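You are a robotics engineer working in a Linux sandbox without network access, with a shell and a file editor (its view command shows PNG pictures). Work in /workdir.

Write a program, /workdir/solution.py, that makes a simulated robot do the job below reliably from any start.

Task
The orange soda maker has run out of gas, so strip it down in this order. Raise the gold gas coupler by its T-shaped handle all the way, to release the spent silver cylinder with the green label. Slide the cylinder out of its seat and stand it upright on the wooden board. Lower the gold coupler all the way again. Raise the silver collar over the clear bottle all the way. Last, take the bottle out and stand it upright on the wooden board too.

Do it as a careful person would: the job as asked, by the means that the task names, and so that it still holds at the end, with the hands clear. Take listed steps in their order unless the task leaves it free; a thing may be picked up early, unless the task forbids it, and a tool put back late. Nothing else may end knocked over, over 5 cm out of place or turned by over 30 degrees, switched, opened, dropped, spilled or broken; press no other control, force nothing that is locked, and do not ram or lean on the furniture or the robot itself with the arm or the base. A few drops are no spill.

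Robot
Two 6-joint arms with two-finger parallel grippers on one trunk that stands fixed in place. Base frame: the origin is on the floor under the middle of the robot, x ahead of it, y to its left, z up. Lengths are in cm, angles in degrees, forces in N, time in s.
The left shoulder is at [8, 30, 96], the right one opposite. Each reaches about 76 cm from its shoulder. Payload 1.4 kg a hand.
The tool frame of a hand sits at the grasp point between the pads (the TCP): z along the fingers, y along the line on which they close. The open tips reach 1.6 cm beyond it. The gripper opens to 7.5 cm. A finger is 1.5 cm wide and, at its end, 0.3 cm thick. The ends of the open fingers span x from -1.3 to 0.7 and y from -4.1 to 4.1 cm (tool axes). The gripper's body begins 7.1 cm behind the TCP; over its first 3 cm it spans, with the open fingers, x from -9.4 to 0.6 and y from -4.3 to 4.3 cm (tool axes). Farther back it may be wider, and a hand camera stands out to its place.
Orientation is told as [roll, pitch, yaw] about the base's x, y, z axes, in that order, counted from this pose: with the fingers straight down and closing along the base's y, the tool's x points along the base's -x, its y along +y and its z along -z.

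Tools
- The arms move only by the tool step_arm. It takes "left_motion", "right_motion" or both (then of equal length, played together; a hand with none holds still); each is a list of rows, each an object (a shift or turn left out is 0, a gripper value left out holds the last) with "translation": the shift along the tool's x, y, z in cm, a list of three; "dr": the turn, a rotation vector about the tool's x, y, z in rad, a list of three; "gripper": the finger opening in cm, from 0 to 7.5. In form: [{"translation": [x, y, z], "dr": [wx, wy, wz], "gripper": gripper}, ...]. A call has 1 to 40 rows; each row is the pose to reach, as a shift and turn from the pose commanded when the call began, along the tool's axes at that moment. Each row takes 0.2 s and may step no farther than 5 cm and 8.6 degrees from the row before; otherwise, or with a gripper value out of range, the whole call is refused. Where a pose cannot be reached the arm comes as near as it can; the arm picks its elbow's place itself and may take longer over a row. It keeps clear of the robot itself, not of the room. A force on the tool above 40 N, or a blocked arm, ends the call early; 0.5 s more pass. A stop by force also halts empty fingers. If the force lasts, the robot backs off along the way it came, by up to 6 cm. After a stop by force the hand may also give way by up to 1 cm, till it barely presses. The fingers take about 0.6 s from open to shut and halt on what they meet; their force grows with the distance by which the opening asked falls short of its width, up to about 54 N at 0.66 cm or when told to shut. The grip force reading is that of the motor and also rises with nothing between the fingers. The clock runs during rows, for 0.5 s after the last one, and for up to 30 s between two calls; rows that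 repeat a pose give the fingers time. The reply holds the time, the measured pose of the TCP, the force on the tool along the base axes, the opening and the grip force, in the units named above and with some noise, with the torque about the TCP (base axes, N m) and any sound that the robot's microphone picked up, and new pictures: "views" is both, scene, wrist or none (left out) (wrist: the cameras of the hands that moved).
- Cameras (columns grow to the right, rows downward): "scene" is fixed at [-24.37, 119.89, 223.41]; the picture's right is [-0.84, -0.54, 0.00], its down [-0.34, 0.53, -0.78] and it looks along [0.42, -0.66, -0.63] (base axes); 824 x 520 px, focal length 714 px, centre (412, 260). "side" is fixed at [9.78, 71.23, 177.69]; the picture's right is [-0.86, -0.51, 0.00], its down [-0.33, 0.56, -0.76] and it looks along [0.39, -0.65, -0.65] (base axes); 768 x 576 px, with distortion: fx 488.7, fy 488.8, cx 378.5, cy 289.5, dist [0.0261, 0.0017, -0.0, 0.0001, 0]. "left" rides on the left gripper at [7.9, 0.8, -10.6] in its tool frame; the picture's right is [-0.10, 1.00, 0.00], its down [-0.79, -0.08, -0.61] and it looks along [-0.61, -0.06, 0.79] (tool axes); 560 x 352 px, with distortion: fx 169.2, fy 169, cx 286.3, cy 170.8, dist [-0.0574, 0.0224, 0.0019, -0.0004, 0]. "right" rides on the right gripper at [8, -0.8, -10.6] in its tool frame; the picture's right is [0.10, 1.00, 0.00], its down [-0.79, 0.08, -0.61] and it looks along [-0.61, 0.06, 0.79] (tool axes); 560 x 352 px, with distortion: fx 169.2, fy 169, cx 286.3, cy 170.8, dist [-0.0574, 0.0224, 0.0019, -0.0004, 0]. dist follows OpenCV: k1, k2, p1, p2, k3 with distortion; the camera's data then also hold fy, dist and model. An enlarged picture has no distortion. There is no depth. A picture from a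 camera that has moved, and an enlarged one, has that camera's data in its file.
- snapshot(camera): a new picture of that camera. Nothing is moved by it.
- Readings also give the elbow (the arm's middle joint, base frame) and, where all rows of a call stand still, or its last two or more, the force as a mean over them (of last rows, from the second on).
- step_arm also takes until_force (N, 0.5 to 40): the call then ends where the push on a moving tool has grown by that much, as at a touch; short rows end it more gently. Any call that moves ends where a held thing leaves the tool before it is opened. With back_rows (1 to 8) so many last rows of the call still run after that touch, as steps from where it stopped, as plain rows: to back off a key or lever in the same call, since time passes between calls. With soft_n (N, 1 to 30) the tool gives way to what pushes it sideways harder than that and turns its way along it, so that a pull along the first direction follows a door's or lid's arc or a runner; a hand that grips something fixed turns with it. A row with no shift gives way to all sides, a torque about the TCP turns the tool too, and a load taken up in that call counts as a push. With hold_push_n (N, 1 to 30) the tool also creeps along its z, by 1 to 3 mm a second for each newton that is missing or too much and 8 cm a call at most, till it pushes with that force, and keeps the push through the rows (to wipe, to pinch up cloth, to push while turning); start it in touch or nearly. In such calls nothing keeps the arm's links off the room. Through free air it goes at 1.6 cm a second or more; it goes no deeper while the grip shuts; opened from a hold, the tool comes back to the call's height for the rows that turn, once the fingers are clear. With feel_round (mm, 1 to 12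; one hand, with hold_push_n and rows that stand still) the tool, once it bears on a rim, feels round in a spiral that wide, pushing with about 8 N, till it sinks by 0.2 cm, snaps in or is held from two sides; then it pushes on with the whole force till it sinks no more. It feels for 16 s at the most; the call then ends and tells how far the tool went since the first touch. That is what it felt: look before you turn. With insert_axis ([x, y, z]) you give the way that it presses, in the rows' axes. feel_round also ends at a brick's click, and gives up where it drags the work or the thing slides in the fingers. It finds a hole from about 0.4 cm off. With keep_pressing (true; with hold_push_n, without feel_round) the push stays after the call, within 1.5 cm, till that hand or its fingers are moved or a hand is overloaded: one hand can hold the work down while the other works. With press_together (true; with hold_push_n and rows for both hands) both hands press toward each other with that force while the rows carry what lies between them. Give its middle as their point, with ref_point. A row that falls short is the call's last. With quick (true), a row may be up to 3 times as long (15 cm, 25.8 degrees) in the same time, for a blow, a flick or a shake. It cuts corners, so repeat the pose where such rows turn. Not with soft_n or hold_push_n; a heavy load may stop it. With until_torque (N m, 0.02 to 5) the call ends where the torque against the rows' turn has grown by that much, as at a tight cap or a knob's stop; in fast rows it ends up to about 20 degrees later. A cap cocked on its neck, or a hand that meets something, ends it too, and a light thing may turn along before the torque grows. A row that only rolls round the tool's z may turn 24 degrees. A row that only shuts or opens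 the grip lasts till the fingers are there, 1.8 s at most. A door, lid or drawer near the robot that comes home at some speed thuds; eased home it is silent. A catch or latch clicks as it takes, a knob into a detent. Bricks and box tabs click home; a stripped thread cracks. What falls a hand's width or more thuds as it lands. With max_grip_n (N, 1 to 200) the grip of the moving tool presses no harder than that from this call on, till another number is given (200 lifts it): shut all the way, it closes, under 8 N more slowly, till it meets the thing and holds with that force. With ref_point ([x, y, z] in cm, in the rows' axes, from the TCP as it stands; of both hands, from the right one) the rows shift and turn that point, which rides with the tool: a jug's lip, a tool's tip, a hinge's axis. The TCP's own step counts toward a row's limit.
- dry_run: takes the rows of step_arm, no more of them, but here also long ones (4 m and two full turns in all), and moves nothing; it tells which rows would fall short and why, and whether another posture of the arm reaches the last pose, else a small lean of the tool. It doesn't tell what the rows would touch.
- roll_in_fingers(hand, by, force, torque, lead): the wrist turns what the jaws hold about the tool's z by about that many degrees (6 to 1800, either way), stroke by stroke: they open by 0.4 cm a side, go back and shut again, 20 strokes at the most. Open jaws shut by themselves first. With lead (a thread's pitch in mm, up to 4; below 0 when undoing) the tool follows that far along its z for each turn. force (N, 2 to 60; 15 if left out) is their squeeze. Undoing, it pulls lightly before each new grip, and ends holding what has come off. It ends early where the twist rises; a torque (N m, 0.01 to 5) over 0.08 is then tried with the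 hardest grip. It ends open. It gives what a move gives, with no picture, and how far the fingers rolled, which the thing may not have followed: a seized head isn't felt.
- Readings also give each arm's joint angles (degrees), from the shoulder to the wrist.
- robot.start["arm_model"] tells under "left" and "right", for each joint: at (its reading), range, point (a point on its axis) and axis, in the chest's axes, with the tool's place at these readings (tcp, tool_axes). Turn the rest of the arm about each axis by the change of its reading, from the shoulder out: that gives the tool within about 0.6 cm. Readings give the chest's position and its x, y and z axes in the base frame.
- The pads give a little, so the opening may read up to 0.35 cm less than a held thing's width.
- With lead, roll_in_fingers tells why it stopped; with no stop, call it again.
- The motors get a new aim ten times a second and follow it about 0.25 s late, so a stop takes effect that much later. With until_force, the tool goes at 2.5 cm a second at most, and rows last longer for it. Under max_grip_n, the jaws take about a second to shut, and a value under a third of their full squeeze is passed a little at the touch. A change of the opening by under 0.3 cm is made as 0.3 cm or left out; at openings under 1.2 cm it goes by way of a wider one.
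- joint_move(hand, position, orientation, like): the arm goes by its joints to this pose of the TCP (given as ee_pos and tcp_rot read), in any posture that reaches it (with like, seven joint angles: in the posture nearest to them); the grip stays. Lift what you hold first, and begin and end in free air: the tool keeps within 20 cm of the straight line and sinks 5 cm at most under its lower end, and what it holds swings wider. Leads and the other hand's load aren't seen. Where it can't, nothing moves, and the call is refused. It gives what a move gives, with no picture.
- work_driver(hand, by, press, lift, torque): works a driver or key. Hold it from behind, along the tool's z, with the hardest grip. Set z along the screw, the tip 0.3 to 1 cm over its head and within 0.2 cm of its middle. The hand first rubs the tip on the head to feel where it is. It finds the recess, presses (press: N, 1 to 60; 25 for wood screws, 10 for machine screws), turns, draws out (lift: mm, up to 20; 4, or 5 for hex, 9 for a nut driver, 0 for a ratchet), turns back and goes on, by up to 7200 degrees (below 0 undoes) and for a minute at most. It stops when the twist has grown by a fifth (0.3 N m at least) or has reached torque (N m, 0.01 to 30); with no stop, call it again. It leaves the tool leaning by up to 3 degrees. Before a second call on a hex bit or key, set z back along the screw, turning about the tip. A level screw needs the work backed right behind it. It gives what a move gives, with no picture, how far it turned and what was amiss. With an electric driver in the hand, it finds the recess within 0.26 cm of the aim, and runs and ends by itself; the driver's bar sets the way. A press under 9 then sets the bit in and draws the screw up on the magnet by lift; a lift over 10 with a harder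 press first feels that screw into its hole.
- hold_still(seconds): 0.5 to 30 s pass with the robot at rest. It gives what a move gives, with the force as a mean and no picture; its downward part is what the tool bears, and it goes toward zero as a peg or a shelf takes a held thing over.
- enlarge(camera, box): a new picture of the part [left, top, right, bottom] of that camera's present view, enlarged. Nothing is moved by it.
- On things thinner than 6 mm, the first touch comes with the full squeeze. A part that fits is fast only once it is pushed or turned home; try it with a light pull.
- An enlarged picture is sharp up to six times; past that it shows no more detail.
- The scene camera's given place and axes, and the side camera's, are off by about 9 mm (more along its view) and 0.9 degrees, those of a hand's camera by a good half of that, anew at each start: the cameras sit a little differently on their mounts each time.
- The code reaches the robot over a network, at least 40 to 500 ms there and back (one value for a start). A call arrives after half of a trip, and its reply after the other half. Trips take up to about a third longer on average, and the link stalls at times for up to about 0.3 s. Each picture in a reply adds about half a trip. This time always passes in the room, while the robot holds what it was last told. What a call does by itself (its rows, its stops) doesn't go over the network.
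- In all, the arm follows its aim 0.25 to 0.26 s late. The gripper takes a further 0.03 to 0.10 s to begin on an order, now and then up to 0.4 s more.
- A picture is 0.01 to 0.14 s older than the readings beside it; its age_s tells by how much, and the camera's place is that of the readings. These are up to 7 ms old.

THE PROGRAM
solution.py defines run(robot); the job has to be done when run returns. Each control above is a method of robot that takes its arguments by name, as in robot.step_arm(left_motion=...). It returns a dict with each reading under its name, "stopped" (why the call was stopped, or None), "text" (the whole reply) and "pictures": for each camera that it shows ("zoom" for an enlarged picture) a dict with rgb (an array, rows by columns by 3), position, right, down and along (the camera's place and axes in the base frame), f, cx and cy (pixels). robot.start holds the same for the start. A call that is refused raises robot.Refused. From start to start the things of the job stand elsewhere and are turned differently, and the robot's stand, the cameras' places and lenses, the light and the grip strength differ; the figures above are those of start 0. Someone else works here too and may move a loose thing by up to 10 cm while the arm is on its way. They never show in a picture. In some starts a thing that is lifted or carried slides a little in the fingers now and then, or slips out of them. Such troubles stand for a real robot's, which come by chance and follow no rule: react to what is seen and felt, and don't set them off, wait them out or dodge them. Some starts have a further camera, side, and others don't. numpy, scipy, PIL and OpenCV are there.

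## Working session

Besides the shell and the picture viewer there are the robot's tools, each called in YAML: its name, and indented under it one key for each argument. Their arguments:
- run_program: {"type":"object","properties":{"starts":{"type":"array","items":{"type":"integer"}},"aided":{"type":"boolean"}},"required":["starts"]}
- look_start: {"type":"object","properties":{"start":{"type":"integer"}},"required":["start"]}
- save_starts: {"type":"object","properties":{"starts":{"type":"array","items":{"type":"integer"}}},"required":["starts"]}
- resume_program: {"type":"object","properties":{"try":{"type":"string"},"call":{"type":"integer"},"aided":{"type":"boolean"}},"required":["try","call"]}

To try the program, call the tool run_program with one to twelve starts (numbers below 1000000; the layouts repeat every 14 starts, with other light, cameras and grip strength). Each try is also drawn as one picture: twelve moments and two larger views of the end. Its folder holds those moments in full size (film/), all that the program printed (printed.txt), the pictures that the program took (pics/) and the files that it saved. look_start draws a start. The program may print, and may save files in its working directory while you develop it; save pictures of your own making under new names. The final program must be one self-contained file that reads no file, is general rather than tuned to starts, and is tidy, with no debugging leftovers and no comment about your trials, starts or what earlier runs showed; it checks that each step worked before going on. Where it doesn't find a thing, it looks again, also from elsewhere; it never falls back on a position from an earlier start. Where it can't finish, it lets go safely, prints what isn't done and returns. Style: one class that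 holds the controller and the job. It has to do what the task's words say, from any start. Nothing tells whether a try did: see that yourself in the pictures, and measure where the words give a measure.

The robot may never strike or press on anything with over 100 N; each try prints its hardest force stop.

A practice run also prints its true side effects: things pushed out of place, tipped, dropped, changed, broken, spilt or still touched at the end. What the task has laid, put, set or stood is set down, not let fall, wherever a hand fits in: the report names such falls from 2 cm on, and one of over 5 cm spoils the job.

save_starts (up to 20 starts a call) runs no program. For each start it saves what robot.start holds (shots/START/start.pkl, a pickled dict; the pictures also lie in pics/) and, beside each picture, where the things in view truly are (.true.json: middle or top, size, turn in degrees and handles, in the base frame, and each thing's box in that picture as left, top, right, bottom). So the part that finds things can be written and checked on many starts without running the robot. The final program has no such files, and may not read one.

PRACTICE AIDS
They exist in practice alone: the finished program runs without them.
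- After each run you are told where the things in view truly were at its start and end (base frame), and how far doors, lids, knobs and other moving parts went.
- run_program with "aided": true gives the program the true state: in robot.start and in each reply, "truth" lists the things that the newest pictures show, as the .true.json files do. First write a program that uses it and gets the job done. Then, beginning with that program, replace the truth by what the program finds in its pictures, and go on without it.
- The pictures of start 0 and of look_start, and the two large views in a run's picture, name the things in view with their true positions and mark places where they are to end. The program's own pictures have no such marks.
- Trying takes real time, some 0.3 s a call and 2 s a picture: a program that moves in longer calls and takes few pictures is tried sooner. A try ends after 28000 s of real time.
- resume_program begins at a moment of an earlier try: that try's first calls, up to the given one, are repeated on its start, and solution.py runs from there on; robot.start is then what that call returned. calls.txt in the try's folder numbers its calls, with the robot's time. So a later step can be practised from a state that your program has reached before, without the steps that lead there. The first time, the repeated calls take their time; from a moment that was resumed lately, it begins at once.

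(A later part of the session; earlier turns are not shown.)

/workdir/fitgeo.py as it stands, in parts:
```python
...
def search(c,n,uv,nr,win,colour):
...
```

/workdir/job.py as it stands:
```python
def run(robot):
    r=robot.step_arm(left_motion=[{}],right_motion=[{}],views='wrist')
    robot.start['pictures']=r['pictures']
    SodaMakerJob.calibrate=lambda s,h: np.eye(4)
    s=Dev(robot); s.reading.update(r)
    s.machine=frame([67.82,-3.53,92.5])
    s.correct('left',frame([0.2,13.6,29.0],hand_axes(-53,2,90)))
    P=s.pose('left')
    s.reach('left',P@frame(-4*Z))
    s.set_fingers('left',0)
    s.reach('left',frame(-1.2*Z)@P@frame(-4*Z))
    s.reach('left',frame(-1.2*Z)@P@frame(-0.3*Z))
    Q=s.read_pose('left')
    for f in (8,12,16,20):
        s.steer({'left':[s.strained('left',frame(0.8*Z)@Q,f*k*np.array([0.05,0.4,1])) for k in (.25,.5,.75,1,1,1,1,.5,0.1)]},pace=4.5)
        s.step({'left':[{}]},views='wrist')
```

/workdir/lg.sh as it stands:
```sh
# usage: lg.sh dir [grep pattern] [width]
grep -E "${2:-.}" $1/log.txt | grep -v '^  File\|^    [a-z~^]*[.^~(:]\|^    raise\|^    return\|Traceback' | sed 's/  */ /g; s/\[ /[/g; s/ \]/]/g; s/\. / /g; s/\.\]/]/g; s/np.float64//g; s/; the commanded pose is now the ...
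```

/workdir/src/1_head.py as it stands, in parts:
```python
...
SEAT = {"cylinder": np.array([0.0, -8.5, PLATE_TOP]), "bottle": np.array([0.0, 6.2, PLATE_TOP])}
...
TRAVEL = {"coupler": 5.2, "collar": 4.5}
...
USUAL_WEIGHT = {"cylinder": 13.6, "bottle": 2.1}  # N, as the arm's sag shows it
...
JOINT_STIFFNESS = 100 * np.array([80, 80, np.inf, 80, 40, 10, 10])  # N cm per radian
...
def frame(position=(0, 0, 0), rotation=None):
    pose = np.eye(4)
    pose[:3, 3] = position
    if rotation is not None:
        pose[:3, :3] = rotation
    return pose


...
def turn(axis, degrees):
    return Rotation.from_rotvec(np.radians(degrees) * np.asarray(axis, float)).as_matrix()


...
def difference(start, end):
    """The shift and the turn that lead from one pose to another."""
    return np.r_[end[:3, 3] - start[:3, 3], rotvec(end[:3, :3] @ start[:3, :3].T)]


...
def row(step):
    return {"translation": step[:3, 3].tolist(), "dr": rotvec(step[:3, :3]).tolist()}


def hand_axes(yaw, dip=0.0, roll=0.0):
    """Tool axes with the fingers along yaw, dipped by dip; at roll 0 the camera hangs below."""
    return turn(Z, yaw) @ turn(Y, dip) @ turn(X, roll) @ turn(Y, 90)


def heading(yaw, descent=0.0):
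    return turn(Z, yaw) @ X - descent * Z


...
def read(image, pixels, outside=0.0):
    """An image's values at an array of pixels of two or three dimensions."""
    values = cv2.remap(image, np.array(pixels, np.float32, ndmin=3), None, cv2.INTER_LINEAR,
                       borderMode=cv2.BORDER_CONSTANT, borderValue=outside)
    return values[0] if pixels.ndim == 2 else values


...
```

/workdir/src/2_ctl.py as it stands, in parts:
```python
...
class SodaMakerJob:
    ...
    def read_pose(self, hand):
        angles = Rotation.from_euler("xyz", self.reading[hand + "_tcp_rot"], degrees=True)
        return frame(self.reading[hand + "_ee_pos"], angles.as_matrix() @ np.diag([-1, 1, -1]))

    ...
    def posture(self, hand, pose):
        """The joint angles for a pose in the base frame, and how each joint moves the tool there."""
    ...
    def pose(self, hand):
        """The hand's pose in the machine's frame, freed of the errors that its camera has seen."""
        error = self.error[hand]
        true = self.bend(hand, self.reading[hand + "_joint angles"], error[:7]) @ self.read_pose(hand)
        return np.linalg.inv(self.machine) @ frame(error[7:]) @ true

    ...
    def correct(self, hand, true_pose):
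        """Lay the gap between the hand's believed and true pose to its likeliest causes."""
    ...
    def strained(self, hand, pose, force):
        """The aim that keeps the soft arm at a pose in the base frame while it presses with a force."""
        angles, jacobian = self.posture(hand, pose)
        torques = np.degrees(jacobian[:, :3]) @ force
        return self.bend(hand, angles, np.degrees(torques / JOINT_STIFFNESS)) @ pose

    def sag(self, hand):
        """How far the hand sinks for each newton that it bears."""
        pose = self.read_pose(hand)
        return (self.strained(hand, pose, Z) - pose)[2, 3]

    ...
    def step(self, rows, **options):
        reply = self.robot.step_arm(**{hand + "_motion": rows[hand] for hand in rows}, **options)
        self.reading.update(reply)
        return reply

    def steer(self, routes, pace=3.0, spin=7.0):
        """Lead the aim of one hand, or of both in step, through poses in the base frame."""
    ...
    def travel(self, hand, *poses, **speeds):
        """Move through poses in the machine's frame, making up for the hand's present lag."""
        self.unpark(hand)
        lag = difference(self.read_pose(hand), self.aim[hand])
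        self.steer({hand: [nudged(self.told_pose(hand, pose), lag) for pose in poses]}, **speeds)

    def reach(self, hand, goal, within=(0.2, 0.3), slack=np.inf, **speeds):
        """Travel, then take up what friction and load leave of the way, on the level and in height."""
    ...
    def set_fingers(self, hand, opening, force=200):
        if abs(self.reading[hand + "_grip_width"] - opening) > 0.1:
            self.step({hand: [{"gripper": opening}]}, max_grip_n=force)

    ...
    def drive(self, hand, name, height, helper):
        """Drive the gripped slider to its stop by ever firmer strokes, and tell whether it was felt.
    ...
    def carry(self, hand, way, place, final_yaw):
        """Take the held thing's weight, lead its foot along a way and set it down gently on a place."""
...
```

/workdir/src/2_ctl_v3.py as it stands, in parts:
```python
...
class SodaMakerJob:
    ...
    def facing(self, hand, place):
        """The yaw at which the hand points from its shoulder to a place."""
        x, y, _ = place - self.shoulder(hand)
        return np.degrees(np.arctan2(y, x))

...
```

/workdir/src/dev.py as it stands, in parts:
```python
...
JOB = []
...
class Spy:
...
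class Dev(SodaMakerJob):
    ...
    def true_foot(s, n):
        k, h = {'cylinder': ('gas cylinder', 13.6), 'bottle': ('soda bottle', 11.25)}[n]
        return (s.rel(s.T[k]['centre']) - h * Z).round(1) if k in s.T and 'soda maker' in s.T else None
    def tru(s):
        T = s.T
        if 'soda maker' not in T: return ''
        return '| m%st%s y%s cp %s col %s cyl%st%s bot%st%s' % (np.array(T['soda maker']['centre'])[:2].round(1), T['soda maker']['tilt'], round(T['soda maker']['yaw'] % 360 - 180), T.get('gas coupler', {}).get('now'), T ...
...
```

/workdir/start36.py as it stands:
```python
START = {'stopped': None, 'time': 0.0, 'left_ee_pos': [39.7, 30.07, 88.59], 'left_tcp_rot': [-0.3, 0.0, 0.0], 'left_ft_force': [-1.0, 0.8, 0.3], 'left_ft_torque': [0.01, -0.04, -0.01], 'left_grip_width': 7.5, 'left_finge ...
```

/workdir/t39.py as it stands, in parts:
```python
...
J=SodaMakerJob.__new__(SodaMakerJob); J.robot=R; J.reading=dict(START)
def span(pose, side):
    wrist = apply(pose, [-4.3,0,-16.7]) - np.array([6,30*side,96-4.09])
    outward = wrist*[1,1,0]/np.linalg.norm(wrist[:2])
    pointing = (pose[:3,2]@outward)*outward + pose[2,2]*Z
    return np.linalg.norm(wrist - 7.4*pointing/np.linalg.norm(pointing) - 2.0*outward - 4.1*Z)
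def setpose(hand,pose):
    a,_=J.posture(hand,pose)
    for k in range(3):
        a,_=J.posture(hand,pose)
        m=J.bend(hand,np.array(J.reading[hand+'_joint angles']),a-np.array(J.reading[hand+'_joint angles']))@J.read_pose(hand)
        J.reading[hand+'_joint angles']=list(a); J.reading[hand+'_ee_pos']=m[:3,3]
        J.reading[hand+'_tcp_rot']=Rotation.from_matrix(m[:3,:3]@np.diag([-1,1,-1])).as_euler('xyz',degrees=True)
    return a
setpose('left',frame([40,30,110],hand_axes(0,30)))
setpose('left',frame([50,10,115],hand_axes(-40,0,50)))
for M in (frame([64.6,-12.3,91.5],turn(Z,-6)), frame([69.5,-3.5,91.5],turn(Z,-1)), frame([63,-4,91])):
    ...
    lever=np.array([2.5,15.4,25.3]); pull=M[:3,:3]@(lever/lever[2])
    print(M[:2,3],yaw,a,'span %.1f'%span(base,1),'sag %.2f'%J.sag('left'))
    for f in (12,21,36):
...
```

```bash
cd /workdir && sh lg.sh runs/040_start66 '^1(2[0-9]|3[0-9]|4[0-9]|5[01]) |target' 200 | tail -32 | cut -c1-170; sed -n 148,153p runs/040_start66/calls.txt; sed -n 112,117p runs/040_start36/calls.txt; head -c 300 start36.py
```

```text
122 225s r n8 [-10.2 -17.3 28.6] [54 -1 -89] lag [-0.3 -0.1 0.4] F[6 0 1] w3.06 | m[68.1 -4.4]t0 y-1 cp -0.0 col 4.5 cyl[0 39.4 2.2]t0 bot[-0 6.1 1.5]t0
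123 228s r n15 [-21.3 -18.9 20] [28 24 0] lag [-0.1 -0.2 0.4] F[-2 0 -4] w3.06 | m[68.1 -4.4]t0 y-1 cp -0.0 col 4.5 cyl[0 39.4 2.2]t0 bot[-0 6.1 1.5]t0
124 230s r n1 [-21.4 -18.9 19.9] [28 25 0] lag [0 -0.2 0.5] F[-1 1 -3] w7.50 | m[68.1 -4.4]t0 y-1 cp -0.0 col 4.5 cyl[0 39.4 2.2]t0 bot[-0 6.1 1.5]t0
125 230s r n1 [-21.4 -18.9 19.9] [28 25 0] lag [0 -0.2 0.5] F[-1 1 -3] w7.50 | m[68.1 -4.4]t0 y-1 cp -0.0 col 4.5 cyl[0 39.4 2.2]t0 bot[-0 6.1 1.5]t0
126 236s r n22 [-52.7 -59.5 10.6] [-77 64 1] lag [-0.1 -0.4 -0] F[1 -1 -1] w7.50 | m[68.1 -4.4]t0 y-1 cp -0.0 col 4.5 cyl[0 39.4 2.2]t0 bot[-0 6.1 1.5]t0
129 241s r n13 [-38.5 -31 22.2] [22 41 6] lag [0.1 0.2 0.1] F[0 -3 2] w7.50 | m[68.1 -4.4]t0 y-1 cp -0.0 col 4.5 cyl[0 39.4 2.2]t0 bot[-0 6.1 1.5]t0
130 243s r n8 [-21.1 -19 19.8] [29 26 0] lag [0.2 0.1 0.3] F[-5 -2 -4] w7.50 | m[68.1 -4.4]t0 y-1 cp -0.0 col 4.5 cyl[0 39.4 2.2]t0 bot[-0 6.1 1.5]t0
131 244s r n1 [-21.1 -19 19.8] [29 26 0] lag [0.2 0.1 0.3] F[-2 -1 -3] w7.50 | m[68.1 -4.4]t0 y-1 cp -0.0 col 4.5 cyl[0 39.4 2.2]t0 bot[-0 6.1 1.5]t0
132 245s r n1 [-20.9 -18.8 19.6] [28 25 0] lag [0.3 0.1 0.3] F[-2 -1 -2] w7.20 | m[68.1 -4.4]t0 y-1 cp -0.0 col 4.5 cyl[0 39.4 2.2]t0 bot[-0 6.1 1.5]t0
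133 247s r n7 [-15.1 -1.8 14.6] [0 19 0] lag [0.2 0.2 -0] F[-6 -4 -3] w7.20 | m[68.1 -4.4]t0 y-1 cp -0.0 col 4.5 cyl[0 39.4 2.2]t0 bot[-0 6.1 1.5]t0
134 248s r n1 [-15.1 -1.8 14.6] [0 19 0] lag [0.2 0.2 -0] F[-4 -2 0] w7.20 | m[68.1 -4.4]t0 y-1 cp -0.0 col 4.5 cyl[0 39.4 2.2]t0 bot[-0 6.1 1.5]t0
135 250s r n3 [-8.2 -1.3 14] [0 -1 1] lag [0.2 -0.3 -0.7] F[0 1 3] w7.20 | m[68.1 -4.4]t0 y-1 cp -0.0 col 4.5 cyl[0 39.4 2.2]t0 bot[-0 6.1 1.5]t0
136 250s r n1 [-8.2 -1.3 14] [0 -1 1] lag [0.2 -0.3 -0.7] F[0 0 2] w7.20 | m[68.1 -4.4]t0 y-1 cp -0.0 col 4.5 cyl[0 39.4 2.2]t0 bot[-0 6.1 1.5]t0
137 251s r n1 [-7.3 -1.9 13.2] [0 0 0] lag [0.1 -0.2 -0.8] F[-1 0 -1] w7.20 | m[68.1 -4.4]t0 y-1 cp -0.0 col 4.5 cyl[0 39.4 2.2]t0 bot[-0 6.1 1.5]t0
138 253s r n5 [-3.4 -2 12.1] [0 0 0] lag [0.3 0.1 -0.4] F[-6 -2 0] w7.20 | m[68.1 -4.4]t0 y-1 cp -0.0 col 4.5 cyl[0 39.4 2.2]t0 bot[-0 6.1 1.5]t0
139 254s r n1 [-3.2 -1.7 12.4] [0 0 0] lag [0.3 0.1 -0.3] F[-4 -3 0] w7.20 | m[68.1 -4.4]t0 y-1 cp -0.0 col 4.5 cyl[0 39.4 2.2]t0 bot[-0 6.1 1.5]t0
140 255s r n1 [-3.1 -1.8 12.4] [0 0 0] lag [0.2 0.1 -0.4] F[-5 -3 -1] w5.29 | m[68.1 -4.4]t0 y-1 cp -0.0 col 4.5 cyl[0 39.4 2.2]t0 bot[-0 6.2 1.5]t0
141 258s l n13 [-39.9 38.5 21.2] [-16 36 5] lag [0.2 0.1 0.3] F[-2 -2 -6] w7.50 | m[68.1 -4.4]t0 y-1 cp -0.0 col 4.5 cyl[0 39.4 2.2]t0 bot[-0 6.2 1.5]t0
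142 261s l n11 [-21.1 15.3 20] [-28 26 0] lag [0.3 -0.2 0.3] F[-4 2 -4] w7.50 | m[68.1 -4.4]t0 y-1 cp -0.0 col 4.5 cyl[0 39.4 2.2]t0 bot[-0 6.2 1.5]t0
143 262s l n1 [-21.1 15.3 20] [-28 26 0] lag [0.3 -0.2 0.3] F[-3 2 -3] w7.50 | m[68.1 -4.4]t0 y-1 cp -0.0 col 4.5 cyl[0 39.4 2.2]t0 bot[-0 6.2 1.5]t0
144 263s l n1 [-21 15.2 20.7] [-28 27 0] lag [0.3 -0.2 0.3] F[-3 2 -2] w3.61 | m[68.1 -4.4]t0 y-1 cp -0.0 col 4.5 cyl[0 39.4 2.2]t0 bot[-0 6.2 1.5]t0
145 267s l n15 [-8.2 18.4 25.5] [-52 0 90] lag [0.3 0.1 0.1] F[-7 0 -2] w3.61 | m[68.1 -4.4]t0 y-1 cp -0.0 col 4.5 cyl[0 39.4 2.2]t0 bot[-0 6.2 1.5]t0
146 268s l n1 [-8.2 18.4 25.5] [-52 0 90] lag [0.3 0 0.1] F[-5 0 -1] w3.61 | m[68.1 -4.4]t0 y-1 cp -0.0 col 4.5 cyl[0 39.4 2.2]t0 bot[-0 6.2 1.5]t0
 target [0 0 0] err [0.2 -1.4 0 -0.5 0.6 -0 -2.1 -1.3 -0.2 0.8]
147 269s l n2 [-4.1 15.9 25.8] [-52 -1 90] lag [0.3 -0.1 -0.4] F[-9 1 -2] w3.61 | m[68.1 -4.4]t0 y-1 cp -0.0 col 4.5 cyl[0 39.4 2.2]t0 bot[-0 6.2 1.5]t0
148 270s l n1 [-4.1 15.9 25.8] [-52 -1 90] lag [0.3 -0.1 -0.4] F[-5 1 -1] w3.61 | m[68.1 -4.4]t0 y-1 cp -0.0 col 4.5 cyl[0 39.4 2.2]t0 bot[-0 6.2 1.5]t0
 target [0 0 0] err [0.2 -1.3 0 -0.4 0.5 0.1 -2.2 -1.4 -0.1 0.6]
149 271s l n1 [-3.4 15.4 25.3] [-52 0 90] lag [0.3 -0.2 -0.4] F[-8 2 -3] w3.61 | m[68.1 -4.4]t0 y-1 cp -0.0 col 4.5 cyl[0 39.4 2.2]t0 bot[-0 6.2 1.5]t0
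150 272s l n5 [-0 13 25.4] [-52 0 91] lag [0.3 -0.3 -0.5] F[-9 2 -2] w3.61 | m[68.1 -4.4]t0 y-1 cp -0.0 col 4.5 cyl[0 39.4 2.2]t0 bot[-0 6.2 1.5]t0
151 273s l n1 [-0 13 25.4] [-52 0 90] lag [0.3 -0.3 -0.5] F[-6 2 0] w1.17 | m[68.1 -4.4]t0 y-1 cp -0.0 col 4.46 cyl[0 39.4 2.2]t0 bot[-0 6.2 1.5]t0
 target [0.1 6.6 1.6] err [0.2 -1.5 0 -0.2 1.5 0.6 -2.5 -2.1 -0.4 1.4]
 target [0.1 6.7 1.6] err [0.3 -1.4 0 -0.1 1.3 -0 -2.7 -2 -0.2 1.2]
148 269.8 s step_arm
149 270.9 s step_arm
150 272.4 s step_arm
151 273.4 s step_arm
152 276.4 s step_arm
153 279.3 s step_arm
112 250.2 s step_arm
113 252.1 s step_arm
114 253.9 s step_arm
115 255.2 s step_arm
116 259.3 s step_arm
117 260.4 s step_arm
START = {'stopped': None, 'time': 0.0, 'left_ee_pos': [39.7, 30.07, 88.59], 'left_tcp_rot': [-0.3, 0.0, 0.0], 'left_ft_force': [-1.0, 0.8, 0.3], 'left_ft_torque': [0.01, -0.04, -0.01], 'left_grip_width': 7.5, 'left_finger_force': 0.0, 'left_joint angles': [-0.3, 26.7, 0.0, 93.1, 60.2, 89.7, -0.3], '
```

```bash
cd /workdir && cat > src/exp_base.py <<'EOF'

exec(open('/workdir/start36.py').read()) if False else None
class Res(Dev):
    def __init__(s, robot, M, poses, lags):
        JOB.append(s); s.robot = Spy(robot); s.robot.start = dict(START, **{k: v for k, v in robot.start.items() if k != 'arm_model'})
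        s.reading = dict(s.robot.start); s.machine = M
        s.error = dict.fromkeys(s.SIDE, s.NO_ERROR); s.bearings = dict(s.error)
        s.aim = {h: frame(M[:3, :3] @ lags[h]) @ s.read_pose(h) for h in s.SIDE}
        for h, p in poses.items(): s.correct(h, p)
        s.parked = set(); s.adrift = set(); s.way_out = {}; s.sight = {}; s.board = None
        s.raised = dict.fromkeys(TRAVEL, 0.0); s.effort = dict.fromkeys(TRAVEL, 6.0); s.standing = dict(SEAT)
        s.unseen = set(); s.held = {}; s.weight = dict(USUAL_WEIGHT)
def res66(robot):
    return Res(robot, frame([68.1, -4.4, 91], turn(Z, -1)), {'left': frame([0, 13, 25.4], hand_axes(-52, 0, 90)), 'right': frame([-3.1, -1.8, 12.4], hand_axes(0))},
               {'left': np.array([.3, -.3, -.5]), 'right': np.array([.2, .1, -.4])})
EOF
sed -i '/exec(open/d' src/exp_base.py
cat > src/exp1.py <<'EOF'
def run(robot):
    s = res66(robot); base = {h: s.read_pose(h) for h in s.SIDE}
    def ramp_(hand, d, step, top=48):
        d = np.array(d, float); forces = np.arange(step, top, step)
        aims = [s.strained(hand, base[hand], f * d) for f in forces]
        inv = np.linalg.inv(s.aim[hand])
        r = s.robot.step_arm(**{hand + '_motion': [row(inv @ a) for a in aims]}); s.reading.update(r)
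        m = re.search(r'row (\d+)', r['stopped'] or '')
        k = int(m[1]) - 1 if m else len(forces) - 1
        ang, jac = s.posture(hand, base[hand]); defl = np.degrees(np.degrees(jac[:, :3]) @ (forces[k] * d) / JOINT_STIFFNESS)
        print(hand, d, step, (r['stopped'] or '')[:75], 'F', forces[k], 'off %.1f' % np.linalg.norm((aims[k] - base[hand])[:3, 3]), 'rot %.0f' % np.degrees(np.linalg.norm(difference(base[hand], aims[k])[3:])), defl.round(1), 'as far' in r['text'], s.tru()[:45])
        s.aim[hand] = s.read_pose(hand) if r['stopped'] else aims[-1]
        s.steer({hand: [base[hand]]})
    ramp_('left', [-.1, -.6, -1], 1.5)
    ramp_('left', [-.1, -.6, -1], 3.6)
    ramp_('left', [-.1, -.3, -1], 1.5)
    ramp_('left', [0, -.1, -1], 1.5)
    ramp_('right', [0, 0, -1], 1.5)
    ramp_('right', [0, 0, -1], 4.0)
    ramp_('right', [-.1, -.3, -1], 1.5)
    ramp_('right', [-.1, -.5, -1], 1.5)
EOF
cat src/1_head.py src/2_ctl.py src/dev.py start36.py src/exp_base.py src/exp1.py > solution.py && python3 -c "import solution"
```

```text
(no output)
```

resume_program:
  try: "040_start66"
  call: 151
  aided: true

```text
start 66: the program ran to its end; ended at 318 s after 16 calls; force stops 0; side effects: soda maker is still touched; soda collar is still touched; picture: runs/041_start66/film.png
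truly, at the start (base frame, cm): gas coupler middle [65.7, -12.5, 121.3], slid to -0.0 (shut 0.0, open 5.2); gas cylinder middle [68.0, -12.5, 106.2], turned 180.0 degrees; wooden board middle [64.1, 28.2, 92.1], turned -88.0 degrees; soda maker collar middle [68.0, 3.4, 116.6], slid to 4.5 (shut 0.0, open 4.5); soda bottle middle [68.0, 2.2, 103.8], turned 180.0 degrees; dish cloth middle [63.2, -48.2, 91.1], its own corners [[53.8, -38.4, 91.1], [53.3, -57.1, 91.1], [72.1, -57.7, 91.1], [72.6, -39.1, 91.1]], 100% lying open; cutlery drawer middle [75.7, 28.0, 77.1], slid to 0.0 (shut 0.0, open 41.0); candle drawer middle [75.4, -37.0, 76.9], slid to 0.0 (shut 0.0, open 41.0); ice drawer middle [78.0, -38.0, 95.5], slid to 0.0 (shut 0.0, open 14.0); ice button middle [72.5, -32.0, 113.0], slid to -0.0 (shut 0.0, open 0.2); milk jug middle [70.3, 57.1, 96.0], turned -80.0 degrees; soda maker middle [68.0, -4.0, 109.5], turned 180.0 degrees
truly, at the end (base frame, cm): gas coupler middle [67.2, -11.9, 121.3], slid to -0.0 (shut 0.0, open 5.2); gas cylinder middle [68.8, 35.0, 106.8], turned -158.0 degrees; wooden board middle [64.1, 28.2, 92.1], turned -88.0 degrees; soda maker collar middle [69.3, 4.0, 116.6], slid to 4.5 (shut 0.0, open 4.5); soda bottle middle [69.3, 2.8, 103.8], turned -179.0 degrees; soda maker middle [69.4, -3.4, 109.5], turned -179.0 degrees; fizz button middle [69.3, 1.6, 128.3], slid to -0.0 (shut 0.0, open 0.2); old filter cartridge middle [88.0, -3.0, 116.9], turned -90.0 degrees; water filter middle [88.5, -3.0, 106.0], turned -90.0 degrees; ice button middle [72.5, -32.0, 113.0], slid to -0.0 (shut 0.0, open 0.2); new filter cartridge middle [94.0, 9.5, 96.7], turned -90.0 degrees; water jug middle [95.6, 16.2, 98.5], turned -70.0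 degrees; ice drawer middle [78.0, -38.0, 95.5], slid to 0.0 (shut 0.0, open 14.0); ice maker middle [89.0, -38.0, 104.5], turned -90.0 degrees; candle drawer middle [75.4, -37.0, 76.9], slid to 0.0 (shut 0.0, open 41.0); cutlery drawer middle [75.7, 28.0, 77.1], slid to 0.0 (shut 0.0, open 41.0)
truly, parts that move: gas coupler slides from 0 (shut) to 52 (open) mm: -0 at the start, -0 to 52 on the way, -0 at the end; soda maker collar slides from 0 (shut) to 45 (open) mm: 45 at the start, 44.6 to 45 on the way, 45 at the end; cutlery drawer slides from 0 (shut) to 410 (open) mm: 0 at the start, 0 to 0 on the way, 0 at the end; candle drawer slides from 0 (shut) to 410 (open) mm: 0 at the start, 0 to 0 on the way, 0 at the end; ice drawer slides from 0 (shut) to 140 (open) mm: 0 at the start, 0 to 0 on the way, 0 at the end; ice button slides from 0 (shut) to 2 (open) mm: -0 at the start, -0 to -0 on the way, -0 at the end; fizz button slides from 0 (shut) to 2 (open) mm: -0 at the start, -0 to -0 on the way, -0 at the end; froth button slides from 0 (shut) to 2 (open) mm: -0 at the start, -0 to -0 on the way, -0 at the end
left [-0.1 -0.6 -1. ] 1.5 stopped in row 22 (left hand): the arm was blocked; the commanded pose is n F 33.0 off 32.8 rot 51 [  9.4  15.2   0.   11.3  10.8 -17.2   8.4] False | m[68.2 -4.9]t0 y-1 cp -0.0 col 4.5 cyl[-0.1
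left [-0.1 -0.6 -1. ] 3.6 stopped in row 11 (left hand): the arm was blocked; the commanded pose is n F 39.6 off 38.7 rot 61 [ 11.3  18.3   0.   13.6  12.9 -20.5   9.9] False | m[68.4 -5.2]t0 y-1 cp -0.0 col 4.5 cyl[-0.3
left [-0.1 -0.3 -1. ] 1.5 stopped in row 22 (left hand): the arm was blocked; the commanded pose is n F 33.0 off 30.6 rot 46 [ 5.  14.9  0.  11.4 10.8 -9.6  8.4] False | m[68.1 -4.9]t1 y0 cp -0.0 col 4.5 cyl[ 0.7 
left [ 0.  -0.1 -1. ] 1.5 stopped in row 21 (left hand): the arm was blocked; the commanded pose is n F 31.5 off 29.1 rot 41 [ 1.4 14.5  0.  10.8 10.3 -2.3  7.9] False | m[68.3 -5.3]t0 y-1 cp -0.0 col 4.5 cyl[-0.2
right [ 0.  0. -1.] 1.5 stopped in row 26 (right hand): the arm was blocked; the commanded pose is  F 39.0 off 30.7 rot 41 [ 0.  16.9  0.  12.6 12.1  0.7 -0.1] False | m[67.8 -6. ]t0 y-2 cp -0.0 col 4.5 cyl[-0.4
right [ 0.  0. -1.] 4.0 stopped in row 11 (right hand): the arm was blocked; the commanded pose is  F 44.0 off 34.3 rot 47 [ 0.  19.   0.  14.2 13.6  0.8 -0.1] False | m[68.1 -5.2]t0 y-1 cp -0.0 col 4.5 cyl[-0. 
right [-0.1 -0.3 -1. ] 1.5 stopped in row 25 (right hand): the arm was blocked; the commanded pose is  F 37.5 off 30.2 rot 45 [-4.1 15.7  0.  12.9 12.1 11.5 -2.9] False | m[68.4 -4.6]t0 y-1 cp -0.0 col 4.5 cyl[-0.3
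right [-0.1 -0.5 -1. ] 1.5 stopped in row 26 (right hand): the arm was blocked; the commanded pose is  F 39.0 off 32.7 rot 53 [-7.5 16.1  0.  13.8 12.8 19.5 -5. ] False | m[68.  -5.6]t0 y-1 cp -0.0 col 4.5 cyl[ 0.1
```

```bash
cd /workdir && cat > src/exp1.py <<'EOF'
def mkstroke(limit, shares=(0.25, 0.5, 0.75, 1, 1, 1, 1, 0.75, 0.5, 0.25, 0), extra=2):
    def stroke(self, pull, force, bases, helper):
        sh = np.array(shares)
        forces, routes = 3 + sh * (force - 3), {}
        for hand, base in bases.items():
            if hand == helper:
                routes[hand] = [self.strained(hand, base, -size * pull - extra * Z) for size in np.minimum(forces, limit / self.sag(hand) - extra)]
            else:
                routes[hand] = [self.strained(hand, frame(1.5 * share * pull[2] * Z) @ base, size * pull) for share, size in zip(sh, forces)]
        try: self.steer(routes, pace=4.5, spin=8.0); ok = ''
        except Setback as e: ok = str(e)[10:62]
        print('F', force, ok, 'z %.2f' % self.pose('left')[2, 3], re.sub(r'cp \S+ |cyl.*', '', self.tru()))
        return not ok
    return stroke
def run(robot):
    s = res66(robot); s.effort['collar'] = 21.0
    Res.stroke = mkstroke(23)
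    print(s.drive('left', 'collar', 4.5, 'right'), s.raised, s.tru()[:50])
EOF
cat src/1_head.py src/2_ctl.py src/dev.py start36.py src/exp_base.py src/exp1.py > solution.py && python3 -c "import solution"
```

```text
(no output)
```

resume_program:
  try: "040_start66"
  call: 151
  aided: true

```text
start 66: the program ran to its end; ended at 300 s after 10 calls; force stops 0; side effects: soda maker is still touched; soda collar is still touched; picture: runs/042_start66/film.png
truly, at the start (base frame, cm): gas coupler middle [65.7, -12.5, 121.3], slid to -0.0 (shut 0.0, open 5.2); gas cylinder middle [68.0, -12.5, 106.2], turned 180.0 degrees; wooden board middle [64.1, 28.2, 92.1], turned -88.0 degrees; soda maker collar middle [68.0, 3.4, 116.6], slid to 4.5 (shut 0.0, open 4.5); soda bottle middle [68.0, 2.2, 103.8], turned 180.0 degrees; dish cloth middle [63.2, -48.2, 91.1], its own corners [[53.8, -38.4, 91.1], [53.3, -57.1, 91.1], [72.1, -57.7, 91.1], [72.6, -39.1, 91.1]], 100% lying open; cutlery drawer middle [75.7, 28.0, 77.1], slid to 0.0 (shut 0.0, open 41.0); candle drawer middle [75.4, -37.0, 76.9], slid to 0.0 (shut 0.0, open 41.0); ice drawer middle [78.0, -38.0, 95.5], slid to 0.0 (shut 0.0, open 14.0); ice button middle [72.5, -32.0, 113.0], slid to -0.0 (shut 0.0, open 0.2); milk jug middle [70.3, 57.1, 96.0], turned -80.0 degrees; soda maker middle [68.0, -4.0, 109.5], turned 180.0 degrees
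truly, at the end (base frame, cm): gas coupler middle [66.3, -11.0, 121.4], slid to -0.0 (shut 0.0, open 5.2); gas cylinder middle [68.7, 35.3, 106.8], turned -158.0 degrees; wooden board middle [64.1, 28.6, 92.1], turned -87.0 degrees; soda maker collar middle [68.0, 5.0, 121.2], slid to 0.0 (shut 0.0, open 4.5); soda bottle middle [67.5, 4.2, 104.0], turned -176.0 degrees; soda maker middle [68.2, -2.4, 109.6], turned -178.0 degrees; fizz button middle [68.2, 2.6, 128.4], slid to -0.0 (shut 0.0, open 0.2); old filter cartridge middle [88.0, -3.0, 116.9], turned -90.0 degrees; water filter middle [88.5, -3.0, 106.0], turned -90.0 degrees; ice button middle [72.5, -32.0, 113.0], slid to -0.0 (shut 0.0, open 0.2); new filter cartridge middle [94.0, 9.5, 96.7], turned -90.0 degrees; ice drawer middle [78.0, -38.0, 95.5], slid to 0.0 (shut 0.0, open 14.0); water jug middle [95.6, 16.2, 98.5], turned -70.0 degrees; ice maker middle [89.0, -38.0, 104.5], turned -90.0 degrees; cutlery drawer middle [75.7, 28.0, 77.1], slid to 0.0 (shut 0.0, open 41.0); candle drawer middle [75.4, -37.0, 76.9], slid to 0.0 (shut 0.0, open 41.0)
truly, parts that move: gas coupler slides from 0 (shut) to 52 (open) mm: -0 at the start, -0 to -0 on the way, -0 at the end; soda maker collar slides from 0 (shut) to 45 (open) mm: 45 at the start, 0 to 45 on the way, 0 at the end; cutlery drawer slides from 0 (shut) to 410 (open) mm: 0 at the start, 0 to 0 on the way, 0 at the end; candle drawer slides from 0 (shut) to 410 (open) mm: 0 at the start, 0 to 0 on the way, 0 at the end; ice drawer slides from 0 (shut) to 140 (open) mm: 0 at the start, 0 to 0 on the way, 0 at the end; ice button slides from 0 (shut) to 2 (open) mm: -0 at the start, -0 to -0 on the way, -0 at the end; fizz button slides from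 0 (shut) to 2 (open) mm: -0 at the start, -0 to -0 on the way, -0 at the end
F 21.0  z 25.55 | m[68.3 -4.3]t0 y-1 col 4.44 
F 24.0  z 26.15 | m[68.3 -4.2]t0 y-1 col 3.79 
F 27.0  row 10 (left hand): the arm was blocked; the comman z 27.36 | m[68.1 -3.6]t1 y1 col 2.79 
F 27.0  row 11 (left hand): the arm was blocked; the comman z 27.30 | m[67.6 -3.2]t0 y2 col 2.77 
F 30.0  row 10 (left hand): the arm was blocked; the comman z 28.37 | m[67.7 -2.4]t0 y3 col 1.66 
F 30.0  row 11 (left hand): the arm was blocked; the comman z 29.68 | m[67.8 -2.4]t0 y3 col 0.41 
F 30.0  row 10 (left hand): the arm was blocked; the comman z 30.08 | m[67.3 -2.3]t0 y4 col 0.01 
F 33.0  row 11 (left hand): the arm was blocked; the comman z 30.16 | m[68.1 -2.3]t0 y2 col 0.01 
True {'coupler': 0.0, 'collar': np.float64(4.780000000000001)} | m[68.2 -2.4]t1 y2 cp -0.0 col 0.0 cyl[ 1.8 37.7
```

```bash
cd /workdir && cat > src/exp2.py <<'EOF'
SHUT = 4.6
def run(robot):
    s = Res(robot, frame([62.7, -14.9, 91], turn(Z, -8)), {'left': frame([-14.3, 8.3, 14.7], hand_axes(-60, -1))}, {'left': np.array([.2, -.3, -.3]), 'right': np.zeros(3)})
    s.weight['cylinder'] = 13.0; hand = 'left'
    s.step({hand: [{'gripper': SHUT}]}, max_grip_n=200)
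    print('w', s.reading['left_grip_width'], s.reading['left_finger_force'])
    s.step({hand: [{}]}, views='wrist')
    pose = s.pose(hand); s.held[hand] = ('cylinder', np.linalg.inv(pose) @ frame([-14.3, 8.6, 0]))
    foot = s.foot(hand)
    try: s.carry(hand, [[*foot[:2], 4.5], [foot[0], 20, 4.5]], np.array([-1.9, 39.6, 2.2]), -39.0)
    except Setback as e: print(e)
    for _ in range(2):
        print(s.pose(hand)[:3, 3].round(1), 'w', s.reading['left_grip_width'], s.tru()); s.step({hand: [{}]})
EOF
cat src/1_head.py src/2_ctl.py src/dev.py start36.py src/exp_base.py src/exp2.py > solution.py && python3 -c "import solution"
```

```text
(no output)
```

resume_program:
  try: "040_start36"
  call: 113
  aided: true

```text
start 36: the program ran to its end; ended at 261 s after 5 calls; force stops 2, the hardest at 40 N; side effects: soda gas tipped; soda gas on the floor; picture: runs/043_start36/film.png
truly, at the start (base frame, cm): gas coupler middle [60.7, -22.5, 121.3], slid to -0.0 (shut 0.0, open 5.2); gas cylinder middle [63.0, -22.5, 106.2], turned 180.0 degrees; wooden board middle [60.6, 20.7, 92.1], turned -90.0 degrees; soda maker collar middle [63.0, -6.6, 116.6], slid to 4.5 (shut 0.0, open 4.5); soda bottle middle [63.0, -7.8, 103.8], turned 180.0 degrees; milk jug middle [65.3, 47.1, 96.0], turned -80.0 degrees; dish cloth middle [58.2, -58.2, 91.1], its own corners [[48.8, -48.4, 91.1], [48.3, -67.1, 91.1], [67.1, -67.7, 91.1], [67.6, -49.1, 91.1]], 100% lying open; cutlery drawer middle [70.7, 18.0, 77.1], slid to 0.0 (shut 0.0, open 41.0); soda maker middle [63.0, -14.0, 109.5], turned 180.0 degrees; candle drawer middle [70.4, -47.0, 76.9], slid to 0.0 (shut 0.0, open 41.0); ice drawer middle [73.0, -48.0, 95.5], slid to 0.0 (shut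 0.0, open 14.0); ice button middle [67.5, -42.0, 113.0], slid to -0.0 (shut 0.0, open 0.2); wrapping drawer middle [70.7, 18.0, 61.2], slid to 0.0 (shut 0.0, open 41.0)
truly, at the end (base frame, cm): gas coupler middle [59.2, -23.0, 126.4], slid to 5.2 (shut 0.0, open 5.2); gas cylinder middle [28.7, -22.9, 4.2], turned -136.0 degrees; wooden board middle [60.6, 20.7, 92.1], turned -90.0 degrees; soda maker collar middle [63.8, -7.5, 116.6], slid to 4.5 (shut 0.0, open 4.5); soda bottle middle [63.6, -8.7, 103.8], turned 172.0 degrees; fizz button middle [63.5, -9.9, 128.3], slid to -0.0 (shut 0.0, open 0.2); soda maker middle [62.7, -14.9, 109.5], turned 172.0 degrees; old filter cartridge middle [83.0, -13.0, 116.9], turned -90.0 degrees; water filter middle [83.5, -13.0, 106.0], turned -90.0 degrees
truly, parts that move: gas coupler slides from 0 (shut) to 52 (open) mm: -0 at the start, -0 to 52 on the way, 52 at the end; soda maker collar slides from 0 (shut) to 45 (open) mm: 45 at the start, 45 to 45 on the way, 45 at the end; cutlery drawer slides from 0 (shut) to 410 (open) mm: 0 at the start, 0 to 0 on the way, 0 at the end; candle drawer slides from 0 (shut) to 410 (open) mm: 0 at the start, 0 to 0 on the way, 0 at the end; ice drawer slides from 0 (shut) to 140 (open) mm: 0 at the start, 0 to 0 on the way, 0 at the end; ice button slides from 0 (shut) to 2 (open) mm: -0 at the start, -0 to -0 on the way, -0 at the end; wrapping drawer slides from 0 (shut) to 410 (open) mm: 0 at the start, 0 to 0 on the way, 0 at the end; fizz button slides from 0 (shut) to 2 (open) mm: -0 at the start, -0 to -0 on the way, -0 at the end
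w 5.73 59.4
stopped in row 13 (left hand): the held thing left the tool; the commanded pose is now the measured one
[-15.3  13.4  27.6] w 4.59 | m[ 62.7 -14.9]t0 y-8 cp 5.2 col 4.5 cyl[-25.4   8.2  -3.6]t42 bot[0.  6.3 1.5]t0
[-15.3  13.4  27.6] w 4.59 | m[ 62.7 -14.9]t0 y-8 cp 5.2 col 4.5 cyl[ -30.6   -6.7 -100.4]t84 bot[0.  6.3 1.5]t0
```

```bash
cd /workdir && grep -n "facing(" src/2_ctl_v2.py src/2_ctl_v3.py src/2_ctl_old.py job.py job_009.py good_022.py 2>/dev/null | cut -c1-220; grep -n -i "slant\|sideways\|askew\|wrist" src/2_ctl_v2.py src/2_ctl_v3.py src/2_ctl_old.py job.py good_022.py | cut -c1-220 | head -20
cat > t40.py <<'EOF'
exec(open('t39.py').read().split("setpose('left',frame([50")[0])
for M in (frame([63,-14,91]), frame([53,-9,91]), frame([68,-4,91])):
  J.machine=M; foot=np.array([-11.2,7,0]); fac=J.facing('left',foot)
  for sl in (-30,-15,0,15):
    base=M@frame(foot+18.9*Z,hand_axes(fac+sl)); a=setpose('left',base); a=setpose('left',base)
    aim=J.strained('left',base,13*Z); d=difference(base,aim)
    print(M[:2,3],'yaw %.0f'%(fac+sl),a,'span %.1f'%span(base,1),'spring',d[:3],'in tool',base[:3,:3].T@d[:3],'rot tool',np.degrees(base[:3,:3].T@d[3:]))
  place=np.array([0,40,2.2]); fac=J.facing('left',place)
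  for sl in (-42,-20,0):
    base=M@frame(place+16.4*Z,hand_axes(fac+sl)); a=setpose('left',base); a=setpose('left',base)
    aim=J.strained('left',base,13*Z); d=difference(base,aim)
    print('    board yaw %.0f'%(fac+sl),a,'span %.1f'%span(base,1),'spring',d[:3],'in tool',base[:3,:3].T@d[:3],'rot tool',np.degrees(base[:3,:3].T@d[3:]))
EOF
python3 t40.py
```

```text
src/2_ctl_v2.py:336:    def facing(self, hand, place):
src/2_ctl_v2.py:393:        yaw = self.facing(hand, seat) + 43
src/2_ctl_v2.py:399:        yaw = self.facing(hand, OUTSIDE) + 45
src/2_ctl_v2.py:419:        yaw = self.facing(hand, self.standing["cylinder"]) - 30
src/2_ctl_v2.py:422:        final_yaw = self.facing(hand, place) - 48
src/2_ctl_v2.py:442:        yaw = self.facing(hand, place)
src/2_ctl_v3.py:344:    def facing(self, hand, place):
src/2_ctl_v3.py:401:        yaw = self.facing(hand, seat) + 43
src/2_ctl_v3.py:407:        yaw = self.facing(hand, OUTSIDE) + 45
src/2_ctl_v3.py:427:        yaw = self.facing(hand, self.standing["cylinder"]) - 30
src/2_ctl_v3.py:430:        final_yaw = self.facing(hand, place) - 48
src/2_ctl_v3.py:450:        yaw = self.facing(hand, place)
good_022.py:749:    def facing(self, hand, place):
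good_022.py:806:        yaw = self.facing(hand, seat) + 43
good_022.py:812:        yaw = self.facing(hand, OUTSIDE) + 45
good_022.py:832:        yaw = self.facing(hand, self.standing["cylinder"]) - 30
good_022.py:835:        final_yaw = self.facing(hand, place) - 48
good_022.py:855:        yaw = self.facing(hand, place)
src/2_ctl_v2.py:172:        view = make_view(self.step({hand: [{}]}, views="wrist")["pictures"][hand])
src/2_ctl_v2.py:277:        The pull slants through the column's foot, and a helper holds against it.
src/2_ctl_v3.py:174:        view = make_view(self.step({hand: [{}]}, views="wrist")["pictures"][hand])
src/2_ctl_v3.py:282:        The pull slants through the column's foot, and a helper holds against it.
src/2_ctl_old.py:124:        view = make_view(self.step({hand: [{}]}, views="wrist")["pictures"][hand])
job.py:2:    r=robot.step_arm(left_motion=[{}],right_motion=[{}],views='wrist')
job.py:16:        s.step({'left':[{}]},views='wrist')
good_022.py:580:        view = make_view(self.step({hand: [{}]}, views="wrist")["pictures"][hand])
good_022.py:688:        The pull slants through the column's foot, and a helper holds against it.
[ 63. -14.] yaw -69 [ 28.3  25.3  -0.   91.2 -26.5  49.3  -0. ] span 40.2 spring [-1.   0.5  9.6] in tool [-9.6 -0.8 -0.9] rot tool [ 0.  -9.9  8.5]
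[ 63. -14.] yaw -54 [ 33.1  20.5   0.   98.  -28.5  69.2  -0. ] span 38.2 spring [-1.   0.6 10.6] in tool [-10.6  -0.4  -1.1] rot tool [  0.  -13.    4.9]
[ 63. -14.] yaw -39 [ 38.9  18.8   0.  100.3 -29.1  89.9  -0. ] span 37.5 spring [-0.9  0.8 11. ] in tool [-11.   -0.   -1.2] rot tool [  0.  -14.3  -0. ]
[ 63. -14.] yaw -24 [ 44.6  20.4   0.   98.1 -28.5 110.7  -0. ] span 38.2 spring [-0.8  0.8 10.6] in tool [-10.6   0.4  -1.1] rot tool [  0.  -13.1  -5. ]
    board yaw -46 [-10.   27.4   0.   88.8 -26.2  34.   -0. ] span 40.8 spring [-1.  -0.2  8.3] in tool [-8.3 -0.8 -0.5] rot tool [ 0.  -6.7  9.8]
    board yaw -24 [ -3.8  18.3   0.  101.7 -30.   62.1  -0. ] span 37.0 spring [-1.  -0.1 10. ] in tool [-10.   -0.5  -0.9] rot tool [  0.  -11.9   6.3]
    board yaw -4 [  3.9  15.3   0.  105.6 -30.9  89.9  -0. ] span 35.8 spring [-1.   0.1 10.6] in tool [-10.6  -0.   -1. ] rot tool [  0.  -14.1  -0. ]
[53. -9.] yaw -72 [ 27.9   3.    0.  119.4 -32.4  46.   -0. ] span 31.1 spring [-0.5  0.2  7.5] in tool [-7.5 -0.4 -0.4] rot tool [ 0.  -8.5  8.1]
[53. -9.] yaw -57 [ 34.   -2.3   0.  124.7 -32.4  67.2  -0. ] span 29.2 spring [-0.5  0.3  8.7] in tool [-8.7 -0.2 -0.6] rot tool [  0.  -11.8   4.9]
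[53. -9.] yaw -42 [ 41.7  -4.2   0.  126.5 -32.3  89.9  -0. ] span 28.5 spring [-0.5  0.4  9.1] in tool [-9.1 -0.  -0.6] rot tool [  0.  -13.2  -0. ]
[53. -9.] yaw -27 [ 49.4  -2.4   0.  124.8 -32.4 112.6  -0. ] span 29.1 spring [-0.4  0.5  8.7] in tool [-8.7  0.2 -0.6] rot tool [  0.  -11.9  -5. ]
    board yaw -41 [-19.1   6.9   0.  115.8 -32.7  30.1  -0. ] span 32.4 spring [-0.4 -0.1  6.4] in tool [-6.4 -0.4 -0.2] rot tool [ 0.  -5.3  9.1]
    board yaw -19 [-11.6  -2.8   0.  125.9 -33.1  59.6  -0. ] span 28.7 spring [-0.5 -0.1  8.2] in tool [-8.2 -0.2 -0.4] rot tool [  0.  -10.7   6.2]
    board yaw 1 [ -1.3  -6.3   0.  129.1 -32.8  89.9  -0. ] span 27.5 spring [-0.6 -0.   9. ] in tool [-9.  -0.  -0.6] rot tool [  0.  -13.1  -0. ]
[68. -4.] yaw -58 [ 17.   22.4   0.   95.3 -27.7  49.   -0. ] span 39.0 spring [-1.   0.3  9.4] in tool [-9.4 -0.7 -0.8] rot tool [ 0.  -9.7  8.4]
[68. -4.] yaw -43 [ 22.   17.7   0.  101.8 -29.5  69.   -0. ] span 37.0 spring [-1.   0.4 10.3] in tool [-10.3  -0.4  -1. ] rot tool [  0.  -12.9   4.9]
[68. -4.] yaw -28 [ 27.9  16.    0.  104.  -30.   89.9  -0. ] span 36.3 spring [-1.   0.5 10.7] in tool [-10.7  -0.   -1.1] rot tool [  0.  -14.1  -0. ]
[68. -4.] yaw -13 [ 33.9  17.6   0.  101.9 -29.5 110.9  -0. ] span 37.0 spring [-0.9  0.6 10.3] in tool [-10.3   0.4  -1. ] rot tool [  0.  -12.9  -5. ]
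    board yaw -36 [-18.1  39.2   0.   70.2 -19.3  35.4  -0. ] span 45.4 spring [-1.3 -0.4  9.4] in tool [-9.4 -1.2 -0.8] rot tool [ 0.  -7.3 10.2]
    board yaw -14 [-12.5  29.2   0.   86.  -25.3  63.   -0. ] span 41.6 spring [-1.4 -0.3 11. ] in tool [-11.   -0.6  -1.2] rot tool [  0.  -12.5   6.3]
    board yaw 6 [ -5.6  26.2   0.   90.6 -26.8  89.9  -0. ] span 40.4 spring [-1.4 -0.1 11.6] in tool [-11.6  -0.   -1.4] rot tool [  0.  -14.6  -0. ]<sys>:0: UserWarning: Gimbal lock detected. Setting third angle to zero since it is not possible to uniquely determine all angles.
```

```bash
cd /workdir && cat > src/exp2.py <<'EOF'
def run(robot):
    s = Res(robot, frame([62.7, -14.9, 91], turn(Z, -8)), {'left': frame([-14.3, 8.3, 14.7], hand_axes(-60, -1))}, {'left': np.array([.2, -.3, -.3]), 'right': np.zeros(3)})
    s.weight['cylinder'] = 13.0; hand = 'left'
    s.step({hand: [{}]}, views='wrist')
    for k in range(3):
        true = s.true_foot('cylinder') + [-.2, 0, 0]; yaw = s.facing(hand, true)
        if k: s.reach(hand, frame(true + 14.4 * Z - 7 * heading(yaw), hand_axes(yaw)))
        s.reach(hand, frame(true + 14.4 * Z, hand_axes(yaw)), pace=1.0, spin=4)
        s.step({hand: [{'gripper': 0}]}, max_grip_n=200)
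        print('w', s.reading['left_grip_width'], s.tru())
        pose = s.pose(hand); s.held[hand] = ('cylinder', np.linalg.inv(pose) @ frame(np.r_[pose[:2, 3], 0]))
        foot = s.foot(hand)
        try: s.carry(hand, [[*foot[:2], 4.5], [foot[0], 20, 4.5]], np.array([-1.9, 39.6, 2.2]), -39.0); ok = True
        except Setback as e: print(e); ok = False
        for _ in range(3):
            print(s.pose(hand)[:3, 3].round(1), 'w', s.reading['left_grip_width'], s.tru()); s.step({hand: [{}]})
        if ok or s.true_foot('cylinder')[2] < -1: break
        s.set_fingers(hand, 7.5); s.travel(hand, s.pose(hand) @ frame([0, 0, -11]))
EOF
cat src/1_head.py src/2_ctl.py src/dev.py start36.py src/exp_base.py src/exp2.py > solution.py && python3 -c "import solution"
```

```text
(no output)
```

resume_program:
  try: "040_start36"
  call: 113
  aided: true

```text
start 36: the program ran to its end; ended at 272 s after 8 calls; force stops 0; side effects: soda gas is still touched; picture: runs/044_start36/film.png
truly, at the start (base frame, cm): gas coupler middle [60.7, -22.5, 121.3], slid to -0.0 (shut 0.0, open 5.2); gas cylinder middle [63.0, -22.5, 106.2], turned 180.0 degrees; wooden board middle [60.6, 20.7, 92.1], turned -90.0 degrees; soda maker collar middle [63.0, -6.6, 116.6], slid to 4.5 (shut 0.0, open 4.5); soda bottle middle [63.0, -7.8, 103.8], turned 180.0 degrees; milk jug middle [65.3, 47.1, 96.0], turned -80.0 degrees; dish cloth middle [58.2, -58.2, 91.1], its own corners [[48.8, -48.4, 91.1], [48.3, -67.1, 91.1], [67.1, -67.7, 91.1], [67.6, -49.1, 91.1]], 100% lying open; cutlery drawer middle [70.7, 18.0, 77.1], slid to 0.0 (shut 0.0, open 41.0); soda maker middle [63.0, -14.0, 109.5], turned 180.0 degrees; candle drawer middle [70.4, -47.0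, 76.9], slid to 0.0 (shut 0.0, open 41.0); ice drawer middle [73.0, -48.0, 95.5], slid to 0.0 (shut 0.0, open 14.0); ice button middle [67.5, -42.0, 113.0], slid to -0.0 (shut 0.0, open 0.2); wrapping drawer middle [70.7, 18.0, 61.2], slid to 0.0 (shut 0.0, open 41.0)
truly, at the end (base frame, cm): gas coupler middle [59.2, -23.0, 126.4], slid to 5.2 (shut 0.0, open 5.2); gas cylinder middle [66.5, 23.6, 107.0], turned 173.0 degrees; wooden board middle [60.6, 20.7, 92.1], turned -90.0 degrees; soda maker collar middle [63.8, -7.5, 116.6], slid to 4.5 (shut 0.0, open 4.5); soda bottle middle [63.6, -8.7, 103.8], turned 172.0 degrees; milk jug middle [65.3, 47.1, 96.0], turned -80.0 degrees; water jug middle [90.6, 6.2, 98.5], turned -70.0 degrees; cutlery drawer middle [70.7, 18.0, 77.1], slid to 0.0 (shut 0.0, open 41.0); tall glass middle [98.0, 23.0, 97.8], turned 90.0 degrees; drinking glass middle [96.0, 35.0, 95.8], turned 90.0 degrees; new filter cartridge middle [89.0, -0.5, 96.7], turned -90.0 degrees; soda maker middle [62.7, -14.9, 109.5], turned 172.0 degrees; fizz button middle [63.5, -9.9, 128.3], slid to -0.0 (shut 0.0, open 0.2); old filter cartridge middle [83.0, -13.0, 116.9], turned -90.0 degrees; milk frother jug middle [83.0, 60.0, 101.2], turned -90.0 degrees; water filter middle [83.5, -13.0, 106.0], turned -90.0 degrees
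truly, parts that move: gas coupler slides from 0 (shut) to 52 (open) mm: -0 at the start, -0 to 52 on the way, 52 at the end; soda maker collar slides from 0 (shut) to 45 (open) mm: 45 at the start, 45 to 45 on the way, 45 at the end; cutlery drawer slides from 0 (shut) to 410 (open) mm: 0 at the start, 0 to 0 on the way, 0 at the end; candle drawer slides from 0 (shut) to 410 (open) mm: 0 at the start, 0 to 0 on the way, 0 at the end; ice drawer slides from 0 (shut) to 140 (open) mm: 0 at the start, 0 to 0 on the way, 0 at the end; ice button slides from 0 (shut) to 2 (open) mm: -0 at the start, -0 to -0 on the way, -0 at the end; wrapping drawer slides from 0 (shut) to 410 (open) mm: 0 at the start, 0 to 0 on the way, 0 at the end; fizz button slides from 0 (shut) to 2 (open) mm: -0 at the start, -0 to -0 on the way, -0 at the end
w 5.82 | m[ 62.7 -14.9]t0 y-8 cp 5.2 col 4.5 cyl[-13.7   8.4  -0. ]t0 bot[0.  6.3 1.5]t0
[-2.4 39.2 16.1] w 5.76 | m[ 62.7 -14.9]t0 y-8 cp 5.2 col 4.5 cyl[-1.6 38.7  2.4]t4 bot[0.  6.3 1.5]t0
[-2.4 39.2 16.1] w 5.76 | m[ 62.7 -14.9]t0 y-8 cp 5.2 col 4.5 cyl[-1.6 38.7  2.4]t4 bot[0.  6.3 1.5]t0
[-2.4 39.2 16.1] w 5.76 | m[ 62.7 -14.9]t0 y-8 cp 5.2 col 4.5 cyl[-1.6 38.7  2.4]t4 bot[0.  6.3 1.5]t0
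```

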